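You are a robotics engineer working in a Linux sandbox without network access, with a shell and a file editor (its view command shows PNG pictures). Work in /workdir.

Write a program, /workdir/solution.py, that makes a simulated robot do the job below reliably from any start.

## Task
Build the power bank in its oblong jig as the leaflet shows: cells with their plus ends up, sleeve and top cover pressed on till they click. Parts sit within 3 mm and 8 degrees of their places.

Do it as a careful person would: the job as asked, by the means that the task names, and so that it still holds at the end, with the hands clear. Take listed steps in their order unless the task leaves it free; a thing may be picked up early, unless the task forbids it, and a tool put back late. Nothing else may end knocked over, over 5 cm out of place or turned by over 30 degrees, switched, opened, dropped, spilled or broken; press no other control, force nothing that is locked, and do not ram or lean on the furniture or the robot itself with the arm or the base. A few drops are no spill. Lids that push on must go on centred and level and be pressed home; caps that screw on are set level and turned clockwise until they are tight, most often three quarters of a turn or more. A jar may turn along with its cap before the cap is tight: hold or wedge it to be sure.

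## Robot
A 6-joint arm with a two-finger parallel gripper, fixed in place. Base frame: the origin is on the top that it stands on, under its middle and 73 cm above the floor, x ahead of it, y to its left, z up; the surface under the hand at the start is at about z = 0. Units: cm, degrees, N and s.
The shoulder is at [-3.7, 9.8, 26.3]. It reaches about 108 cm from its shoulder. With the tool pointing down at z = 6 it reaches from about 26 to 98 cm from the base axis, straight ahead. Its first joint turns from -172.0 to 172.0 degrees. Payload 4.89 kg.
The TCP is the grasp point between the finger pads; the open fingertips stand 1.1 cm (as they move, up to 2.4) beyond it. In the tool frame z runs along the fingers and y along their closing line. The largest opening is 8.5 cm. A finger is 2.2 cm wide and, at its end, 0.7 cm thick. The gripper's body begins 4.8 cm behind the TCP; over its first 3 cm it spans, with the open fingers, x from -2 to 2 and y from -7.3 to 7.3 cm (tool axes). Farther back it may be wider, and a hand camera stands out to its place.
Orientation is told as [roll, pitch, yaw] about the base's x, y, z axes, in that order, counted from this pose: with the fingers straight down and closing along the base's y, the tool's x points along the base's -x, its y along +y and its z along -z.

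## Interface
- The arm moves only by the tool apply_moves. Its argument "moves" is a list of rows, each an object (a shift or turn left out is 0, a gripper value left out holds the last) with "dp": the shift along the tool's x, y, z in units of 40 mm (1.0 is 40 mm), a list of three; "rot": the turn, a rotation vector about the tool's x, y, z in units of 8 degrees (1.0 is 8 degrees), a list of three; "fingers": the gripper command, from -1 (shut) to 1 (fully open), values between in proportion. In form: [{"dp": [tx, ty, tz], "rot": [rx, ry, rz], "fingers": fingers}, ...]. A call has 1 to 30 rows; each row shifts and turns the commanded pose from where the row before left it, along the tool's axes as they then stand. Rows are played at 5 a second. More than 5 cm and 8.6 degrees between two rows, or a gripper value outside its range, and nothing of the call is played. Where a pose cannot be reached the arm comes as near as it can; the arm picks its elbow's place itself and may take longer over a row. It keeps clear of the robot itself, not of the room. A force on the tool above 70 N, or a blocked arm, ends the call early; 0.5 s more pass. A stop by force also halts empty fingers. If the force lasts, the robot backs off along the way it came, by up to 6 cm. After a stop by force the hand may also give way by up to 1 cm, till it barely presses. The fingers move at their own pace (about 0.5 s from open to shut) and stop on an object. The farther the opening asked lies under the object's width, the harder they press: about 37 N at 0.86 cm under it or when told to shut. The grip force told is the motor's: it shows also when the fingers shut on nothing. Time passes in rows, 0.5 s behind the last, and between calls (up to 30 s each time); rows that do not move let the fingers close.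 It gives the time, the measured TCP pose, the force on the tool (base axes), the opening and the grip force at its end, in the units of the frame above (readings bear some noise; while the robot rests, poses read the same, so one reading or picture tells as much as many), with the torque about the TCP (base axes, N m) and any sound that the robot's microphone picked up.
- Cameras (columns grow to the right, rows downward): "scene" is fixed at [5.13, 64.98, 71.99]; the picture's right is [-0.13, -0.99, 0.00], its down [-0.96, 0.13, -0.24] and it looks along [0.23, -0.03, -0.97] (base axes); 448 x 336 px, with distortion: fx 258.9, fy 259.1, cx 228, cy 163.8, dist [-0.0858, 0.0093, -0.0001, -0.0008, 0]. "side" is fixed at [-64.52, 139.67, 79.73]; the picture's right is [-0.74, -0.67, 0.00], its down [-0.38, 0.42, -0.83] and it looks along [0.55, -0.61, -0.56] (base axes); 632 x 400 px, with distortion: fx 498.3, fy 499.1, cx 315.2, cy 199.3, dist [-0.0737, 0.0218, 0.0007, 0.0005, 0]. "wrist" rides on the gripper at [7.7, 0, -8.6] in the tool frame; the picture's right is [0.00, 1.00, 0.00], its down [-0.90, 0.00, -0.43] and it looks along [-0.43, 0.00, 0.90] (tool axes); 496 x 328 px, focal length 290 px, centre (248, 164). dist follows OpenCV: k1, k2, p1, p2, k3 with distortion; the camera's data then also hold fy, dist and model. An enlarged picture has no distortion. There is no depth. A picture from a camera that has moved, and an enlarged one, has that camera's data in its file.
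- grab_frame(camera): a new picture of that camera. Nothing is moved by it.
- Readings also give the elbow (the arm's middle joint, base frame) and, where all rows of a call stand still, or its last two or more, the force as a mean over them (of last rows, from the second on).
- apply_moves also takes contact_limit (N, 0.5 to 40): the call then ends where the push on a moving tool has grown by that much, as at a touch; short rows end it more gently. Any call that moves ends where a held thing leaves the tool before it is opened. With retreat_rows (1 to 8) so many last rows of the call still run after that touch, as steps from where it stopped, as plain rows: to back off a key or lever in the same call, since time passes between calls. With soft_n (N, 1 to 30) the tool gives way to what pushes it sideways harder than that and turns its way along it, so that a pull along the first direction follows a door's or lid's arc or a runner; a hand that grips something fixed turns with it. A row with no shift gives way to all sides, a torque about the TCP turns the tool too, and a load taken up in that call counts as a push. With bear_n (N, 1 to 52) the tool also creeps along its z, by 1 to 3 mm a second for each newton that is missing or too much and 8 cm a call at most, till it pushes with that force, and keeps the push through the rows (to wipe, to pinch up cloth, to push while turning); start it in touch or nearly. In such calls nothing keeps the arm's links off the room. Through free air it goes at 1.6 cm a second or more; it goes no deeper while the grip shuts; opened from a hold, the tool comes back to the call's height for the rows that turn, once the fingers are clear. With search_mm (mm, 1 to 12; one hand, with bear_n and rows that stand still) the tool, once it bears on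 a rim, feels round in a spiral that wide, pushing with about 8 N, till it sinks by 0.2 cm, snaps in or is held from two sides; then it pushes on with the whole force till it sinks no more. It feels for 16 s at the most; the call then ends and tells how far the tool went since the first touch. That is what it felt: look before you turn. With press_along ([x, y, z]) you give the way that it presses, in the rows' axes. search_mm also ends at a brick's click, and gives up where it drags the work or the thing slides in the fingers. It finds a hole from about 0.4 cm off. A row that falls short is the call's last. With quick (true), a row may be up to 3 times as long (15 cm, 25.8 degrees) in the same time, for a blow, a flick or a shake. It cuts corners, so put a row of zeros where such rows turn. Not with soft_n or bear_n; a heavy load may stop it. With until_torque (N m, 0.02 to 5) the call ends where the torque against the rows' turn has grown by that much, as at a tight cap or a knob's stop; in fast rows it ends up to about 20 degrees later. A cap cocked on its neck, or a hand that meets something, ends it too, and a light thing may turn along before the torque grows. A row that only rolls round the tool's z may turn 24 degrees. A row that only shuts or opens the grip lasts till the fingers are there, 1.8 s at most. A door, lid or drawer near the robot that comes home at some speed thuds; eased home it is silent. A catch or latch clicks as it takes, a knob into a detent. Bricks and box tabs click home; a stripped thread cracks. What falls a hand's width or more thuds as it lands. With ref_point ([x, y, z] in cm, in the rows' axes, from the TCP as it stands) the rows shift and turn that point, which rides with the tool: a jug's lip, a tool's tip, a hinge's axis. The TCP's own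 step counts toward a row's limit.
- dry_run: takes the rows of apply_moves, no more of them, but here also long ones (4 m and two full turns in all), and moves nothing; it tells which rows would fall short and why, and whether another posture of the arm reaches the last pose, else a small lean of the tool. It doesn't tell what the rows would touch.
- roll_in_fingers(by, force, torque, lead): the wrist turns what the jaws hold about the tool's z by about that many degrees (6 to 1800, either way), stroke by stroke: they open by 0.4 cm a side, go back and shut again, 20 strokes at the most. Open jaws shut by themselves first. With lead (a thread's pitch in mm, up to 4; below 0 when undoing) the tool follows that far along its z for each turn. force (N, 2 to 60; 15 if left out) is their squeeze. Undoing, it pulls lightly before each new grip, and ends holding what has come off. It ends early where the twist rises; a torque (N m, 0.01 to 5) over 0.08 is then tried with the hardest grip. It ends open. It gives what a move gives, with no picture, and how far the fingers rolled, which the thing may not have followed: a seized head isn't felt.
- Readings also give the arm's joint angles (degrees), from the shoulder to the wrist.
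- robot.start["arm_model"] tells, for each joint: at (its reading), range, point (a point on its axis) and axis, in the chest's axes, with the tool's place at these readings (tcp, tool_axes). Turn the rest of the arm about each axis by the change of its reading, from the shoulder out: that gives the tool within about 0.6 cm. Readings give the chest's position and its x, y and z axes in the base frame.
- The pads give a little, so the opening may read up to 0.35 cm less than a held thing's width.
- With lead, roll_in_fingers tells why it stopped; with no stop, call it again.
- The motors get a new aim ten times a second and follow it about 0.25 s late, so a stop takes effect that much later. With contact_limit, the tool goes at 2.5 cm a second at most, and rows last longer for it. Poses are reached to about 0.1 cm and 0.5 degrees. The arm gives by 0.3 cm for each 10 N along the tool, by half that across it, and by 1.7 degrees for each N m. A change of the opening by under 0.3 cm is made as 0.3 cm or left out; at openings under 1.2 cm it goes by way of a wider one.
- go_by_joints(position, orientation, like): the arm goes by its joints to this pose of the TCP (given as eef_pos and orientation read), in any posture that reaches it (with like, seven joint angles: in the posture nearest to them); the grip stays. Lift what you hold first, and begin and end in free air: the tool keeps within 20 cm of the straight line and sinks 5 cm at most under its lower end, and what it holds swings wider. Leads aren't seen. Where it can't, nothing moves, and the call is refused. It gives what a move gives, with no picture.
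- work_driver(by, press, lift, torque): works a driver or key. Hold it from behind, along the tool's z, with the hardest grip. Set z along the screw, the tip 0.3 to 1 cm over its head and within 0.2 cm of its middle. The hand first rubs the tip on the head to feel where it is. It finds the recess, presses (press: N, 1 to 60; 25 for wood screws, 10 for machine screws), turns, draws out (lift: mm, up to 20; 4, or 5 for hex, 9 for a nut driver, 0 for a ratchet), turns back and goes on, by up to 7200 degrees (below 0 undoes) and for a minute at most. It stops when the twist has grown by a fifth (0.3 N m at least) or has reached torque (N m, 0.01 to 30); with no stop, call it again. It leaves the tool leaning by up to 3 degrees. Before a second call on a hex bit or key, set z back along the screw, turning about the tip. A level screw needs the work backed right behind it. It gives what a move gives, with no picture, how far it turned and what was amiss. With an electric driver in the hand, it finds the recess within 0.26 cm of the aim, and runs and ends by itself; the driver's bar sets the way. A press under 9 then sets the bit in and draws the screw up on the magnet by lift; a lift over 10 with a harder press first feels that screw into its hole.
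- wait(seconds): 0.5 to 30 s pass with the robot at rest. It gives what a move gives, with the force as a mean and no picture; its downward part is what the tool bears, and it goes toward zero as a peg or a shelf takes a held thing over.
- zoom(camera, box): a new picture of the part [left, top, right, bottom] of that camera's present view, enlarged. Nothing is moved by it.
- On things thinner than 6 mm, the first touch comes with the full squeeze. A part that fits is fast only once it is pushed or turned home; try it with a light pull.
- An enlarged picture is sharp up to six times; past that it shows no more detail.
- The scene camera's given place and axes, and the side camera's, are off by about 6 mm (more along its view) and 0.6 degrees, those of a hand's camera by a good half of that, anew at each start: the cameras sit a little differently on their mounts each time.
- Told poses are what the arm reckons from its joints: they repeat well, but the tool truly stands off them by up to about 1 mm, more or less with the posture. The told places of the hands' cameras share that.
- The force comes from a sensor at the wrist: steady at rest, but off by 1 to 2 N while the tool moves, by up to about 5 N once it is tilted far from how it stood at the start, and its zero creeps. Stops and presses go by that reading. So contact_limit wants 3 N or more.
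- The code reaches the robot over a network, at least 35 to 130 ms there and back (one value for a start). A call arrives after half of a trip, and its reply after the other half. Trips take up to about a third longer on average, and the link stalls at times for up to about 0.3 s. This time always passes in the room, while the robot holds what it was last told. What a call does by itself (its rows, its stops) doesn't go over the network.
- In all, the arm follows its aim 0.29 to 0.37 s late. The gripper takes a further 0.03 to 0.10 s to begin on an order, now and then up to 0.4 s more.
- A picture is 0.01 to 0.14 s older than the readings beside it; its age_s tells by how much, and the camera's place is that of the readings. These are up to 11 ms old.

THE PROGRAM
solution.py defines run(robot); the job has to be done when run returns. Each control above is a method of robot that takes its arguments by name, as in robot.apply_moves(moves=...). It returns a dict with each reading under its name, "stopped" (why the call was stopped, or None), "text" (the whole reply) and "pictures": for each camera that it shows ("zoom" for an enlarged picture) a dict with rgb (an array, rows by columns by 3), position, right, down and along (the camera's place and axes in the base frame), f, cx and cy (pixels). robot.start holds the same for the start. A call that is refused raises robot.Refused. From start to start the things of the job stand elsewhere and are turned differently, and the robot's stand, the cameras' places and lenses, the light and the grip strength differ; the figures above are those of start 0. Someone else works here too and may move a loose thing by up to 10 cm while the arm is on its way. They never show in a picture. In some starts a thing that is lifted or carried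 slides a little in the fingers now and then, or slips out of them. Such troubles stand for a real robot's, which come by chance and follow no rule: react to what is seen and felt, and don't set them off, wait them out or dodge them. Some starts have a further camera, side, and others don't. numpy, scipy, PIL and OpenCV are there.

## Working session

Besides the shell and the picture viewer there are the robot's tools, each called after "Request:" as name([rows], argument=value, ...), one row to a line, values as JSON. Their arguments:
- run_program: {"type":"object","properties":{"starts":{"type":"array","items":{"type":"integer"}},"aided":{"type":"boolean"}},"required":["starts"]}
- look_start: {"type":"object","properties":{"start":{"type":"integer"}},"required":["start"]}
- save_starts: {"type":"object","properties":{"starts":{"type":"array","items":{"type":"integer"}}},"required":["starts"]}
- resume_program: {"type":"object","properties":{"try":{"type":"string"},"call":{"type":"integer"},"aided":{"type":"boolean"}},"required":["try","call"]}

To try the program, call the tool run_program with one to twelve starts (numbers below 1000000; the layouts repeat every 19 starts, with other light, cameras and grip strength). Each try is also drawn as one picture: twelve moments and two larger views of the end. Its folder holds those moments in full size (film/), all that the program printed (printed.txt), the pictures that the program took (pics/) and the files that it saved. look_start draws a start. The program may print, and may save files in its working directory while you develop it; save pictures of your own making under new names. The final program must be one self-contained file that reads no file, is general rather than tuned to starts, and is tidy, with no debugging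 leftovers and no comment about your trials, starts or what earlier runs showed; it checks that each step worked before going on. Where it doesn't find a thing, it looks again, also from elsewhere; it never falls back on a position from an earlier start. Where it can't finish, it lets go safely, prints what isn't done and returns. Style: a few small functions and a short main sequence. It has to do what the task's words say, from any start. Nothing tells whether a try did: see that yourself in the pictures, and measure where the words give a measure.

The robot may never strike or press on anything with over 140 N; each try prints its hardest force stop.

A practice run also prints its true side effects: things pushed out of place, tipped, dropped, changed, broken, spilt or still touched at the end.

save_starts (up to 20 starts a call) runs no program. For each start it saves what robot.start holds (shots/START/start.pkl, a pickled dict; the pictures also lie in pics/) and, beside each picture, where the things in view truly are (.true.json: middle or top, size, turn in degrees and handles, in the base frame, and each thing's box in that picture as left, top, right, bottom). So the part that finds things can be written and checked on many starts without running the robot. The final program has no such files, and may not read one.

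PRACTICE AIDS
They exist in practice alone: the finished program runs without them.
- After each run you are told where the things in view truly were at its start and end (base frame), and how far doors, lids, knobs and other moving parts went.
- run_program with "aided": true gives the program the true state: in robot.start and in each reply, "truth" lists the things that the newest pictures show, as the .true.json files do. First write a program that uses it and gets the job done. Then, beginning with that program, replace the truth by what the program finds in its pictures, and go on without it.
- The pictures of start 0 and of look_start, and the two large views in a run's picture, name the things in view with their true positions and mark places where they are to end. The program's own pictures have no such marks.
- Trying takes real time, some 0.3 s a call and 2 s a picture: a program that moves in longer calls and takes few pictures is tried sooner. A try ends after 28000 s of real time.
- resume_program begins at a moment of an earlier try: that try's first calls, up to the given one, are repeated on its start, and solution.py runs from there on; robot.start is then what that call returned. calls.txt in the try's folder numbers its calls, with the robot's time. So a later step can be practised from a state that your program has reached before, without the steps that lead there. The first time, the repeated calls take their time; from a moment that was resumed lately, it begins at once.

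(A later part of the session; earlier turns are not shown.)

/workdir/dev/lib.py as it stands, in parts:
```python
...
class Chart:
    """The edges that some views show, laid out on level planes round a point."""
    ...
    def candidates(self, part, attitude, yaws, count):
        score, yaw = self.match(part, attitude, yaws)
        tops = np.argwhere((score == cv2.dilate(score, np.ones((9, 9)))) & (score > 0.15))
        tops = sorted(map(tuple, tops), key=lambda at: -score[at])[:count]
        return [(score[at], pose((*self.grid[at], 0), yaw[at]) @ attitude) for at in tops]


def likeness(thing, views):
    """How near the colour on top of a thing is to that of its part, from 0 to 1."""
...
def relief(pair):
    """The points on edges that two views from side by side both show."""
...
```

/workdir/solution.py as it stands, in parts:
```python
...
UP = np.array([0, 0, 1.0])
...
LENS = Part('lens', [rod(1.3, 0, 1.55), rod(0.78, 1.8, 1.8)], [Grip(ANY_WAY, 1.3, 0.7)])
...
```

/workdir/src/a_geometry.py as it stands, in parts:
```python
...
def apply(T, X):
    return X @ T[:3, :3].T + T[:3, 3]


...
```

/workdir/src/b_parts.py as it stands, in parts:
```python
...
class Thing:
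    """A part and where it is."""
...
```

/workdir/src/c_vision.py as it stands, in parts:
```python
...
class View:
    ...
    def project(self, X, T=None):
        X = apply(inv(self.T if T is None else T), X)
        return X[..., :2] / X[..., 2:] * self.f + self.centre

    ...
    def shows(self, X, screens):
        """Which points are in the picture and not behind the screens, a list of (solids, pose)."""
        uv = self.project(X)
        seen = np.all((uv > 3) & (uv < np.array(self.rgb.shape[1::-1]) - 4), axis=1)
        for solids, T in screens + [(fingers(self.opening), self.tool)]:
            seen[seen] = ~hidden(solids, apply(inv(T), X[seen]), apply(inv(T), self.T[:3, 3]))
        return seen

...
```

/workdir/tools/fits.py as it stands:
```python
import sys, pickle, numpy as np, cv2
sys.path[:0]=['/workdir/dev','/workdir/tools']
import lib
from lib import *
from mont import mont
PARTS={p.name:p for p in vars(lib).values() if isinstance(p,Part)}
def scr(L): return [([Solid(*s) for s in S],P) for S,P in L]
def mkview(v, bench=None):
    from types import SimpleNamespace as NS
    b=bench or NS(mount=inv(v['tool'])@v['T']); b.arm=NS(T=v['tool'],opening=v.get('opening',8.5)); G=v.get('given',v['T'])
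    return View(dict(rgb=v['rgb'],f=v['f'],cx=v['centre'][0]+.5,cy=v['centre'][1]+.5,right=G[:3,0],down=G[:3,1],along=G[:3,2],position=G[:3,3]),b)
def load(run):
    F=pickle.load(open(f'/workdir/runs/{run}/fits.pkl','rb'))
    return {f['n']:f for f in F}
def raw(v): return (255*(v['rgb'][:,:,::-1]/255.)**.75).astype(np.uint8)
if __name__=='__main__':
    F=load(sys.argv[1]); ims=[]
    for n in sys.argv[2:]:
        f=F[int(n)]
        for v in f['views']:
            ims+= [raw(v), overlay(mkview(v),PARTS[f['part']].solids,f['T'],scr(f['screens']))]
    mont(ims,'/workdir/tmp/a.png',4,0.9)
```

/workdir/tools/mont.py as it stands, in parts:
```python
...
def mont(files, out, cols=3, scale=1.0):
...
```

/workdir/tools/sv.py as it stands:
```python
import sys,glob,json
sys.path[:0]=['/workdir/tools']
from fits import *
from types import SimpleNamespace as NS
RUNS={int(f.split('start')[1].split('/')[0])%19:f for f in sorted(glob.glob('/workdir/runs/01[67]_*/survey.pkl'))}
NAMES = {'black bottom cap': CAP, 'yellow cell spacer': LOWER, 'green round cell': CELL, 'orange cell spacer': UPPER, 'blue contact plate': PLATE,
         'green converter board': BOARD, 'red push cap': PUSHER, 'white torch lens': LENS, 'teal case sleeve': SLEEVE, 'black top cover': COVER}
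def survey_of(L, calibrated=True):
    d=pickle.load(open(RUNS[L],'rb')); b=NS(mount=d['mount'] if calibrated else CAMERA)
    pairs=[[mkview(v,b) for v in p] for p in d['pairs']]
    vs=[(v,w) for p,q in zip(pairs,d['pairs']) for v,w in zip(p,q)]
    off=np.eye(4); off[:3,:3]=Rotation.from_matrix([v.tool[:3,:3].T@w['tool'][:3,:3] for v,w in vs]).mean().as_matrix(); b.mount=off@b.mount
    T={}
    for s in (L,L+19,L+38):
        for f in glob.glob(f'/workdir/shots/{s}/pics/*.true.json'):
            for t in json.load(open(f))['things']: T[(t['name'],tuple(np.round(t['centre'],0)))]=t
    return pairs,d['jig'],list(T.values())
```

```bash
cd /workdir && cat > tmp/t11.py <<'E'
import sys,time,os; sys.path[:0]=['/workdir/tools']
from sv import *
ims=[]
for L in (12,16,2,4):
    pairs,J,tr=survey_of(L); views=sum(pairs,[])
    ch=Chart(views,J[:3,3],52,0.2); P=np.concatenate([relief(p) for p in pairs]); tree=cKDTree(P)
    C=[(s*likeness(Thing(LENS,T),views),s,T) for s,T in ch.candidates(LENS,np.eye(4),[0],16)]
    for sc,s,T in sorted(C,key=lambda c:-c[0])[:4]:
        m=T[:3,3]+1.5*UP; near=min((round(float(norm(m[:2]-t['centre'][:2])),1),t['name']) for t in tr)
        vs=[v for v,c in ch.views if v.shows(m[None],[])[0]]
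        print(L,round(sc,2),round(s,2),np.round(apply(inv(J),m)[:2]),near,len(vs),len(tree.query_ball_point(m,1.1)))
        v=vs[0]; ims.append(cv2.getRectSubPix(v.rgb[:,:,::-1].astype(np.uint8),(60,60),tuple(v.project(m))))
mont(ims,'/workdir/tmp/a.png',8,2.5)
E
python3 tmp/t11.py
```

```text
12 0.52 0.53 [-5.  4.] (13.9, 'wooden cell block') 6 494
12 0.49 0.52 [37. -6.] (0.2, 'white torch lens') 4 291
12 0.49 0.5 [ 5. -4.] (2.1, 'green round cell') 6 604
12 0.47 0.49 [5. 4.] (7.3, 'black top cover') 4 503
16 0.42 0.44 [-5.  4.] (8.5, 'red push cap') 6 421
16 0.41 0.42 [-5. -4.] (5.6, 'green round cell') 4 368
16 0.4 0.42 [5. 4.] (8.7, 'green converter board') 4 316
16 0.38 0.4 [ 5. -4.] (5.9, 'green round cell') 6 441
2 0.58 0.6 [ 23. -12.] (0.1, 'white torch lens') 4 306
2 0.48 0.49 [ 5. -4.] (3.9, 'green converter board') 6 586
2 0.48 0.48 [-5. -4.] (4.1, 'green round cell') 4 329
2 0.46 0.47 [-5.  4.] (10.4, 'green round cell') 6 511
4 0.57 0.58 [ 32. -21.] (0.2, 'white torch lens') 4 0
4 0.51 0.51 [ 5. -4.] (8.9, 'green round cell') 6 581
4 0.49 0.5 [-5.  4.] (8.6, 'green round cell') 6 412
4 0.49 0.49 [5. 4.] (3.9, 'green round cell') 6 434
```

View /workdir/tmp/a.png

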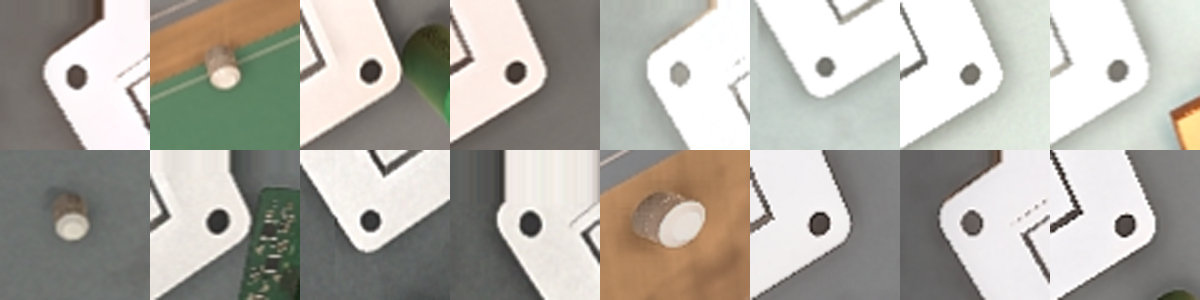

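```bash
cd /workdir && ls . src dev tools tmp | head -120 && wc -l src/*.py
```

```text
.:
dev
pics
runs
shots
solution.py
src
start0
tmp
tools

dev:
base.py
devlog.py
exp1.py
exp2.py
exp3.py
exp4.py
exp5.py
exp6.py
lib.py
vis.py

src:
a_geometry.py
b_parts.py
c_vision.py
d_arm.py
e_bench.py
f_finding.py
g_handling.py
h_main.py

tmp:
a.png
b.png
cands0.pkl
cands10.pkl
log.txt
stock0.pkl
stock1.pkl
stock10.pkl
stock11.pkl
stock12.pkl
stock13.pkl
stock14.pkl
stock15.pkl
stock16.pkl
stock17.pkl
stock18.pkl
stock2.pkl
stock3.pkl
stock4.pkl
stock5.pkl
stock6.pkl
stock7.pkl
stock8.pkl
stock9.pkl
t.py
t1.py
t10.py
t11.py
t2.py
t3.py
t4.py
t5.py
t6.py
t7.py
t8.py
t9.py

tools:
build.py
cal.py
dims.py
fits.py
mont.py
ov.py
ov2.py
ov3.py
sv.py
  115 src/a_geometry.py
   76 src/b_parts.py
  146 src/c_vision.py
  130 src/d_arm.py
  166 src/e_bench.py
  175 src/f_finding.py
  152 src/g_handling.py
  102 src/h_main.py
 1062 total
```

```bash
cd /workdir && cat src/a_*.py src/b_*.py
```

```text
"""Builds the power bank in its jig. Units: cm, degrees, N; poses are 4 x 4 matrices."""
import itertools
from collections import namedtuple

import cv2
import numpy as np
from numpy.linalg import inv, norm
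from scipy.optimize import least_squares
from scipy.spatial import ConvexHull, cKDTree
from scipy.spatial.transform import Rotation


class Trouble(Exception):
    """A step has not worked."""


# ------------------------------------------------------------------ geometry

UP = np.array([0, 0, 1.0])


def pose(at=(0, 0, 0), yaw=0, pitch=0, roll=0):
    T = np.eye(4)
    T[:3, :3] = Rotation.from_euler('xyz', [roll, pitch, yaw], degrees=True).as_matrix()
    T[:3, 3] = at
    return T


def twist(d):
    """The pose for a shift d[:3] and a rotation vector d[3:]."""
    T = pose(d[:3])
    T[:3, :3] = Rotation.from_rotvec(d[3:], degrees=True).as_matrix()
    return T


def between(A, B):
    """The shift and rotation vector, in A's axes, that lead from A to B."""
    D = inv(A) @ B
    return np.r_[D[:3, 3], Rotation.from_matrix(D[:3, :3]).as_rotvec(degrees=True)]


def apply(T, X):
    return X @ T[:3, :3].T + T[:3, 3]


def raised(T, by):
    return pose((0, 0, by)) @ T


def heading(v):
    return np.degrees(np.arctan2(v[1], v[0]))


def angle(u, v):
    return np.degrees(np.arccos(np.clip(np.dot(u, v) / norm(u) / norm(v), -1, 1)))


def squared(T):
    """The attitude nearest to T's with one of its own axes upright."""
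    axis = T[:3, np.argmax(abs(T[2, :3]))]
    turn = np.cross(axis * np.sign(axis[2]), UP)
    return twist(np.r_[0, 0, 0, turn / (norm(turn) + 1e-9) * angle(axis * axis[2], UP)]) @ pose(-T[:3, 3]) @ T


Solid = namedtuple('Solid', 'x y half_x half_y radius low high')


def box(length, width, low, high, radius=0.03, x=0, y=0):
    """An upright prism with rounded corners; with low == high, a mark on a face."""
    return Solid(x, y, length / 2, width / 2, radius, low, high)


def rod(diameter, low, high, x=0, y=0):
    return box(diameter, diameter, low, high, diameter / 2, x, y)


def distance(solids, X):
    """Signed distance of points from the nearest of some solids."""
    nearest = np.inf
    for s in solids:
        u = abs(X[..., 0] - s.x) - s.half_x + s.radius
        v = abs(X[..., 1] - s.y) - s.half_y + s.radius
        side = np.hypot(u.clip(0), v.clip(0)) + np.maximum(u, v).clip(None, 0) - s.radius
        end = np.maximum(s.low - X[..., 2], X[..., 2] - s.high)
        nearest = np.minimum(nearest, np.hypot(side.clip(0), end.clip(0)) + np.maximum(side, end).clip(None, 0))
    return nearest


def outline(s):
    """Points round a solid, with their outward normals."""
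    turn = np.radians(np.arange(1, 360, 2))
    normals = np.c_[np.cos(turn), np.sin(turn)]
    return np.sign(normals) * [s.half_x - s.radius, s.half_y - s.radius] + s.radius * normals + [s.x, s.y], normals


def rim(s, z, step):
    """Evenly spaced points round a solid at a height, with their tangents."""
    P = outline(s)[0]
    P = np.r_[P, P[:1]]
    way = np.r_[0, np.cumsum(norm(np.diff(P, axis=0), axis=1))]
    at = np.linspace(0, way[-1], max(12, int(way[-1] / step)), endpoint=False) + 0.03
    a, b = (np.c_[np.interp(t, way, P[:, 0]), np.interp(t, way, P[:, 1]), np.full(len(t), z)] for t in (at, at + 0.01))
    return a, (b - a) / 0.01


def skin(solids, step=0.5):
    """Points all over some solids."""
    points = []
    for s in solids:
        points += [rim(s, z, step)[0] for z in set(np.linspace(s.low, s.high, 2 + int((s.high - s.low) / step / 2)))]
        inner = np.mgrid[-s.half_x + step:s.half_x - step:2 * step, -s.half_y + step:s.half_y - step:2 * step]
        points += [np.c_[inner.reshape(2, -1).T + [s.x, s.y], np.full(inner[0].size, z)] for z in {s.low, s.high}]
    return np.concatenate(points)


# ------------------------------------------------------------------ the parts

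# A tint is log(red / green), log(blue / green) and log(brightness).
# A grip tells the yaws of the closing line, the width across it and the height of the fingertips.
Part = namedtuple('Part', 'name tint solids grips')
Grip = namedtuple('Grip', 'yaws width height')

SOCKETS = [(x, y) for x in (0, -2.115, 2.115) for y in (-1.057, 1.057)]
PINS = [(1.2, -1.3), (-1.2, 1.3)]
STEM = 2.1
ACROSS, ALONG, ANY_WAY = (0, 180), (90, 270), tuple(range(0, 360, 15))

JIG = Part('jig', (0, 0, 5.3), [box(12, 9.6, 0, 1, 0.6), box(8.6, 6.5, 1, 1.5, 0.3), box(7.95, 5.85, 1.5, 1.5)]
           + [rod(0.66, 1, 1.1, x, y) for x in (-5.1, 5.1) for y in (-3.9, 3.9)], [])
CAP = Part('bottom cap', (0, 0, 4.3),
           [box(7.5, 5.4, 0, 1.2, 0.3), box(7.06, 4.96, 1.2, 1.8, 0.1), box(6.8, 4.68, 1.8, 1.8)],
           [Grip(ACROSS, 5.4, 0.62), Grip(ALONG, 7.5, 0.62)])
LOWER = Part('yellow spacer', (0.2, -1, 4.6),
             [box(6.6, 4.5, 0, 2.2)] + [rod(2.05, 2.2, 2.2, *at) for at in SOCKETS],
             [Grip(ACROSS, 4.5, 1.6), Grip(ALONG, 6.6, 1.6)])
CELL = Part('cell', (-0.05, -0.1, 5.3),
            [rod(1.82, 0, 6.3), rod(1.48, 6.4, 6.4), rod(0.7, 6.48, 6.48)], [Grip(ANY_WAY, 1.82, 5.4)])
UPPER = Part('orange spacer', (0.48, -0.54, 5),
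             [box(6.6, 4.5, 0, 1.33)] + [rod(0.5, 1.33, 2.55, *at) for at in PINS]
             + [rod(0.7, 1.33, 1.33, *at) for at in SOCKETS], [Grip(ACROSS, 4.5, 0.25), Grip(ALONG, 6.6, 0.25)])
PLATE = Part('contact plate', (-0.17, 0.35, 4.85),
             [box(6.2, 4.1, 0, 0.4, 0.2)] + [rod(0.54, 0.4, 0.4, *at) for at in PINS]
             + [box(5.62, 0.5, 0.4, 0.4, y=y) for y in (-0.6, 0.6)], [Grip(ACROSS, 4.1, 0.1), Grip(ALONG, 6.2, 0.1)])
BOARD = Part('board', (-0.17, -0.2, 4.6),
             [box(6.2, 4.1, 0, 0.16, 0.2), box(1.36, 0.66, 0.16, 2.15), box(0.87, 0.87, 0.16, 0.46, x=STEM),
              rod(0.9, 0.16, 0.46, -STEM), rod(0.5, 0.46, 1.2, STEM), rod(0.5, 0.46, 1.2, -STEM)]
             + [rod(0.54, 0.16, 0.16, *at) for at in PINS], [Grip(ACROSS, 0.66, 1.2), Grip(ALONG, 1.36, 1.25)])
LENS = Part('lens', (0, 0, 5.45), [rod(1.3, 0, 1.55), rod(0.78, 1.8, 1.8)], [Grip(ANY_WAY, 1.3, 0.7)])
PUSHER = Part('push cap', (0.72, -0.08, 4.8), [rod(1.3, 0, 1.85), rod(1.06, 1.97, 1.97)], [Grip(ANY_WAY, 1.3, 0.8)])
SLEEVE = Part('sleeve', (-0.85, 0.03, 4.7),
              [box(7.5, 5.4, 0, 8.2, 0.3), box(7.2, 5.1, 0, 0, 0.1), box(7.2, 5.1, 8.2, 8.2, 0.1)],
              [Grip(ACROSS, 5.4, 5.2), Grip(ALONG, 7.5, 5.2), Grip(ALONG, 7.5, 7), Grip(ALONG, 7.5, 1.2)])
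COVER = Part('top cover', (0, 0, 4.45),
             [box(7.5, 5.4, 0.5, 1.1, 0.3), box(7, 4.92, 0, 0.5, 0.1), box(1.5, 0.78, 1.1, 1.1),
              rod(1.4, 1.1, 1.1, STEM), rod(1.4, 1.1, 1.1, -STEM)], [Grip(ACROSS, 5.4, 0.58), Grip(ALONG, 7.5, 0.58)])

# Where a part's outline looks the same turned over: that turn, and points that are redder the right way round.
TELLTALES = {BOARD.name: (pose(yaw=180), [(STEM + x, y, 1.2) for x in (-0.1, 0.1) for y in (-0.1, 0.1)]),
             SLEEVE.name: (pose(8.2 * UP, pitch=180), list(itertools.product(
                 (-2.6, -2.4, -2.2, 2.2, 2.4, 2.6), (-2.7, 2.7), (3.45, 3.6, 3.75, 3.9))))}

# The leaflet: each part is lined up with an earlier one and sits at a height over the bench, in one of some yaws.
# Seen from the front of the bench, x runs to the right.
Step = namedtuple('Step', 'part base x y z yaws')
LEAFLET = ([Step(CAP, JIG, 0, 0, 1.0, ACROSS), Step(LOWER, CAP, 0, 0, 1.4, ACROSS)]
           + [Step(CELL, LOWER, x, y, 1.57, ANY_WAY) for x, y in SOCKETS]
           + [Step(UPPER, LOWER, 0, 0, 6.95, ACROSS), Step(PLATE, UPPER, 0, 0, 8.28, ACROSS),
              Step(BOARD, UPPER, 0, 0, 8.7, (0,)), Step(LENS, BOARD, -STEM, 0, 9.17, ANY_WAY),
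              Step(PUSHER, BOARD, STEM, 0, 9.17, ANY_WAY), Step(SLEEVE, CAP, 0, 0, 2.2, ACROSS),
              Step(COVER, SLEEVE, 0, 0, 9.92, ACROSS)])
ROUND, CLICKING = (CELL, LENS, PUSHER), (SLEEVE, COVER)


class Thing:
    """A part and where it is."""

    def __init__(self, part, T):
        self.part, self.T, self.skin = part, T, skin(part.solids)
        self.centre, self.size = self.skin[:, 2].max() / 2 * UP, norm(np.ptp(self.skin, axis=0)) + 0.5

    def points(self):
        return apply(self.T, self.skin)

    def middle(self):
        return apply(self.T, self.centre)

    def resting(self, attitude):
        """The pose in which it rests in some attitude with its middle over the origin."""
        return pose(np.r_[-apply(attitude, self.centre)[:2], -apply(attitude, self.skin)[:, 2].min()]) @ attitude
```

```bash
cd /workdir && cat src/c_*.py src/d_*.py
```

```text
# ------------------------------------------------------------------ pictures

class View:
    """A picture of the hand's camera."""

    def __init__(self, picture, bench):
        self.bench, self.tool, self.opening = bench, bench.arm.T.copy(), bench.arm.opening
        self.tool[:3, :3] = np.c_[picture['right'], picture['down'], picture['along']] @ CAMERA[:3, :3].T
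        self.given = np.eye(4); self.given[:3] = np.c_[picture['right'], picture['down'], picture['along'], picture['position']]  # dev
        self.rgb, self.f, self.centre = picture['rgb'], picture['f'], np.array([picture['cx'], picture['cy']]) - 0.5
        self.image = cv2.GaussianBlur(np.log(self.rgb.astype(np.float32) + 25), (0, 0), 0.8)

    @property
    def T(self):
        return self.tool @ self.bench.mount

    def project(self, X, T=None):
        X = apply(inv(self.T if T is None else T), X)
        return X[..., :2] / X[..., 2:] * self.f + self.centre

    def sample(self, uv):
        return cv2.remap(self.image, uv.astype(np.float32), None, cv2.INTER_LINEAR, borderMode=cv2.BORDER_REPLICATE)

    def tints(self, X, screens):
        """The tints of those points that are to be seen."""
        X = X[self.shows(X, screens)]
        colours = self.sample(self.project(X)[None])[0] if len(X) else np.zeros((0, 3))
        return colours @ [[1, 0, 1 / 3], [-1, -1, 1 / 3], [0, 1, 1 / 3]]

    def shows(self, X, screens):
        """Which points are in the picture and not behind the screens, a list of (solids, pose)."""
        uv = self.project(X)
        seen = np.all((uv > 3) & (uv < np.array(self.rgb.shape[1::-1]) - 4), axis=1)
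        for solids, T in screens + [(fingers(self.opening), self.tool)]:
            seen[seen] = ~hidden(solids, apply(inv(T), X[seen]), apply(inv(T), self.T[:3, 3]))
        return seen

    def clear(self):
        """1 where the picture is not covered by the gripper, else 0."""
        mask = np.ones(self.rgb.shape[:2], np.float32)
        for solid in hand(self.opening)[:-2]:
            uv = self.project(apply(self.tool, skin([solid._replace(low=max(solid.low, -7.5))])))
            cv2.fillConvexPoly(mask, cv2.convexHull(uv.clip(-9000, 9000).astype(np.int32)), 0)
        return cv2.erode(mask, np.ones((13, 13)))


def hidden(solids, X, eye):
    """Which points have a solid between them and the eye."""
    way = (eye - X) / norm(eye - X, axis=1, keepdims=True)
    gone, blocked = np.full(len(X), 0.08), np.zeros(len(X), bool)
    for _ in range(25):
        gap = distance(solids, X + way * gone[:, None])
        blocked |= (gap < -0.015) & (gone < norm(eye - X, axis=1))
        gone += np.maximum(gap, 0.25 * np.minimum(gone, 1.5))
    return blocked


def edges(solids, eye, step):
    """Points on the rims and the contours of some solids, with their directions."""
    found = []
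    for s in solids:
        found += [rim(s, z, step) for z in {s.low, s.high}]
        P, normals = outline(s)
        facing = ((eye[:2] - P) * normals).sum(1) > 0
        z = np.arange(s.low + step / 2, s.high, step)
        found += [(np.c_[np.tile(p, (len(z), 1)), z], np.tile(UP, (len(z), 1))) for p in P[facing != np.roll(facing, 1)]]
    return (np.concatenate(column) for column in zip(*found))


def visible_edges(view, solids, T, screens):
    eye = apply(inv(T), view.T[:3, 3])
    X, D = edges(solids, eye, 6 * norm(eye) / view.f)
    seen = view.shows(apply(T, X), [(solids, T)] + screens)
    return X[seen], D[seen]


def probe(view, X, D, place, d, reach):
    """The contrast across each edge point, and how far the point moves in the picture as d changes."""
    uv = view.project(apply(place(d), X))
    along = view.project(apply(place(d), X + 0.01 * D)) - uv
    along /= norm(along, axis=1, keepdims=True) + 1e-9
    across = along[:, ::-1] * [1, -1]
    lines = uv[:, None] + across[:, None] * np.arange(-reach - 1, reach + 2)[:, None]
    profile = sum(view.sample(lines + k * along[:, None]) for k in (-3, -1.5, 0, 1.5, 3)) / 5
    slopes = [((view.project(apply(place(d + step), X)) - uv) * across).sum(1) * 100 for step in np.eye(6) / 100]
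    return norm(profile[:, 2:] - profile[:, :-2], axis=2), np.transpose(slopes)


def peaks(contrast, width):
    """For each row of contrasts the offset of the likeliest edge, and its weight."""
    before, here, after = contrast[:, :-2], contrast[:, 1:-1], contrast[:, 2:]
    offsets = np.arange(here.shape[1]) - here.shape[1] // 2
    merit = ((here >= before) & (here > after) & (here > 0.04)) * np.sqrt(here) * np.exp(-0.5 * (offsets / width) ** 2)
    best = np.arange(len(merit)), merit.argmax(1)
    a, b, c = before[best], here[best], after[best]
    offset = offsets[best[1]] + 0.5 * (a - c) / np.minimum(a - 2 * b + c, -1e-9)
    return offset, np.where(merit[best] > 1e-3, b / (b + 0.1), 0)


def fit(solids, views, guess, spread, screens=(), axes=None):
    """Lays a model's edges on the pictures. Gives its pose and the share of its edges that show.

    spread tells how far the guess may be off, in shifts and turns about the given axes or its own."""
    axes = guess if axes is None else axes
    spread, d, chance = np.array(spread, float) + 1e-6, np.zeros(6), np.random.default_rng(0)

    def place(d):
        return axes @ twist(d) @ inv(axes) @ guess

    def measure(d, reach):
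        columns = [probe(view, X, D, place, d, reach) for view, (X, D) in zip(views, models) if len(X)]
        return (np.concatenate(column) for column in zip(*columns))

    for reach, scale in ((40, 1), (16, 0.3)):
        models = [visible_edges(view, solids, place(d), list(screens)) for view in views]
        if sum(len(X) for X, _ in models) < 15:
            return guess, 0
        contrast, slopes = measure(d, reach)
        step, scatter = np.zeros(6), spread * scale
        for blur in (3, 2.5, 2, 1.5, 1, 1):
            merit = cv2.GaussianBlur(contrast / (contrast + 0.1), (0, 1), blur)
            tries = step + chance.normal(size=(1000, 6)) * scatter
            at = np.clip(np.rint(slopes @ tries.T).astype(int) + reach, 0, 2 * reach)
            cost = 0.002 * (((d + tries) / spread) ** 2).sum(1) - np.take_along_axis(merit, at, 1).mean(0)
            best = tries[np.argsort(cost)[:25]]
            step, scatter = best[:5].mean(0), best.std(0) * 1.3
        d += step
    for width in (2.5, 1.5, 1.2, 1.2):
        contrast, slopes = measure(d, 6)
        offset, weight = peaks(contrast, width)
        weighted, prior = slopes.T * weight / (1 + (offset / width) ** 2) ** 2, np.diag(spread ** -2)
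        d += np.linalg.solve(weighted @ slopes + prior, weighted @ offset - prior @ d)
    return place(d), np.mean((abs(offset) < 1.5) & (weight > 0))


def right_way_round(thing, views):
    """Turns a thing's pose over where the views show that it lies the other way round."""
    if thing.part.name in TELLTALES:
        turn, marks = TELLTALES[thing.part.name]
        reds = [np.concatenate([view.tints(apply(T, np.array(marks)), [(thing.part.solids, T)])[:, 0] for view in views])
                for T in (thing.T, thing.T @ turn)]
        log('  way round', [np.mean(r) if len(r) else None for r in reds])
        if min(map(len, reds)) and reds[1].mean() > reds[0].mean() + 0.05:
            thing.T = thing.T @ turn


# ------------------------------------------------------------------ the arm

SHOULDER = np.array([6, 0, 26.3])
UPPER_ARM, FOREARM, WRIST_SIDE, WRIST_OUT, HAND = 42.5, 39.2, 13.4, 10.0, 24.2
JOINT_RANGE = np.array([[-168, 168], [-14, 110], [7, 160], [-62, 268], [25, 155], [-173, 173]])
DOWN = pose(pitch=180)
CAMERA = pose((7.7, 0, -8.6), pitch=-25.6) @ pose(yaw=90)
OPEN = 8.5
HOUSING = [box(4, 14.6, -9.5, -4.8), box(8, 8, -14, -7, 3), box(8, 5, -13.5, -7, x=7)]
BODY = skin(HOUSING, 1.5)


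def joints(T):
    """The joint angles for a tool pose, elbow up, or None where it is out of reach."""
    wrist = T[:3, 3] - HAND * T[:3, 2] - SHOULDER
    if np.hypot(*wrist[:2]) < 2 * WRIST_SIDE:
        return None
    base = np.arctan2(wrist[1], wrist[0]) - np.arcsin(WRIST_SIDE / np.hypot(*wrist[:2]))
    ahead, left = np.array([[np.cos(base), np.sin(base), 0], [-np.sin(base), np.cos(base), 0]])
    out = np.cross(T[:3, 2], left)
    out /= norm(out) + 1e-12
    r, h = (wrist - WRIST_OUT * out) @ ahead, wrist[2] - WRIST_OUT * out[2]
    bend = np.arccos(np.clip((r * r + h * h - UPPER_ARM ** 2 - FOREARM ** 2) / (2 * UPPER_ARM * FOREARM), -1, 1))
    lift = np.arctan2(r, h) - np.arctan2(FOREARM * np.sin(bend), UPPER_ARM + FOREARM * np.cos(bend))
    q = np.degrees([base, lift, bend, lift + bend + np.arctan2(out[2], out @ ahead),
                    np.arccos(T[:3, 2] @ left), np.arctan2(T[:3, 1] @ out, -T[:3, 0] @ out)])
    return q if np.all((q > JOINT_RANGE[:, 0]) & (q < JOINT_RANGE[:, 1])) else None


def links(q):
    """The tool pose at some joint angles, and the arm's centre line from elbow to gripper."""
    elbow = pose(SHOULDER, q[0], q[1]) @ pose((0, 0, UPPER_ARM), pitch=q[2])
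    wrist = elbow @ pose((0, 0, FOREARM), pitch=-q[3])
    T = wrist @ pose((WRIST_OUT, WRIST_SIDE, 0), roll=90 - q[4]) @ DOWN @ pose((0, 0, HAND), q[5])
    return T, np.array([elbow[:3, 3], wrist[:3, 3], apply(wrist, np.array([0, WRIST_SIDE, 0])),
                        apply(T, -HAND * UP), apply(T, -12 * UP)])


def tip(opening):
    """How far the fingertips stand beyond the TCP."""
    return np.sqrt(5.75 ** 2 - (opening / 2 - 0.57) ** 2) - 3.3


def fingers(opening):
    end = tip(opening)
    return [box(2.2, thick, end - back, end - front, y=side * (opening + thick) / 2)
            for side in (-1, 1) for thick, back, front in ((0.75, 1.9, 0), (1.4, 4.5, 1.9))]


def hand(opening):
    """Solids in the tool frame that enclose the gripper and its camera."""
    end = tip(opening)
    knuckles = [box(3.2, 3.2, -6, end - 4.2, y=side * (opening / 2 + 1.6)) for side in (-1, 1)]
    return fingers(opening) + knuckles + HOUSING


class Arm:
    """Moves the tool; `aim` is the commanded pose and `T` the measured one."""

    def __init__(self, robot):
        self.robot, self.snapped = robot, False
        self.read(robot.start)
        self.aim = self.T

    def read(self, reply):
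        roll, pitch, yaw = reply['orientation']
        self.T = pose(reply['eef_pos'], yaw, pitch, roll) @ DOWN
        self.q = np.delete(reply['joint angles'], 2)
        self.opening, self.force, self.text = reply['grip_width'], np.array(reply['ft_force']), reply['text']
        self.snapped |= 'snap' in self.text or 'click' in self.text
        return reply['stopped'] or 'out of reach' in self.text

    def play(self, poses, **options):
        """Goes through poses, one to a row. Tells whether it has got to the last."""
        for first in range(0, len(poses), 30):
            batch = poses[first:first + 30]
            steps = [between(A, B) for A, B in zip([self.aim] + batch, batch)]
            rows = [{'dp': (d[:3] / 4).tolist(), 'rot': (d[3:] / 8).tolist()} for d in steps]
            stopped = self.read(self.robot.apply_moves(moves=rows, **options))
            self.aim = self.T if stopped else batch[-1]
            if stopped:
                log('   stop:', stopped, self.text.split('chest axes')[1].split('\n')[1:] if stopped is True else '')
                return False
        return True

    def line(self, goal, step=2.0, **options):
        d = between(self.aim, goal)
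        count = int(max(norm(d[:3]) / step, norm(d[3:]) / 6)) + 1
        return self.play([self.aim @ twist(d * k / count) for k in range(1, count + 1)], **options)

    def settle(self, goal):
        """Reaches a pose closely, ending with a step too big for the arm's dead band."""
        for _ in range(2):
            d = between(self.aim, goal)
            count = int(max(norm(d[:3]) / 1.5, norm(d[3:]) / 5)) + 1
            way = [raised(self.aim @ twist(d * k / count), 0.3) @ pose(yaw=1.5) for k in range(1, count + 1)]
            self.play(way + [goal, goal])
            self.aim, miss = self.T, between(goal, self.T)
            if norm(miss[:3]) < 0.05 and norm(miss[3:]) < 0.25:
                return

    def grip(self, opening):
        self.read(self.robot.apply_moves(moves=[{'fingers': float(np.clip(2 * opening / OPEN - 1, -1, 1))}]))

    def rest(self):
        self.read(self.robot.wait(seconds=0.5))


def sweep(stops):
    """Joint angles along a way through some postures, near enough together for one row each."""
    way = []
    for a, b in zip(stops, stops[1:]):
        probes = [links(q)[0] for q in np.linspace(a, b, 9)]
        steps = np.array([between(A, B) for A, B in zip(probes, probes[1:])])
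        count = int(8 * max(norm(steps[:, :3], axis=1).max() / 3, norm(steps[:, 3:], axis=1).max() / 7,
                            abs(b - a).max() / 64)) + 1
        way += list(np.linspace(a, b, count + 1)[1:])
    return way


def above(T, height):
    """A posture with the tool at least so high over T, drawn in as far as the reach asks."""
    inward = np.r_[SHOULDER[:2] - T[:2, 3], 0]
    for share in np.r_[0:0.4:0.02, -0.02:-0.4:-0.02]:
        q = joints(pose(share * inward) @ raised(T, max(0, height - T[2, 3])))
        if q is not None:
            return q
    return None
```

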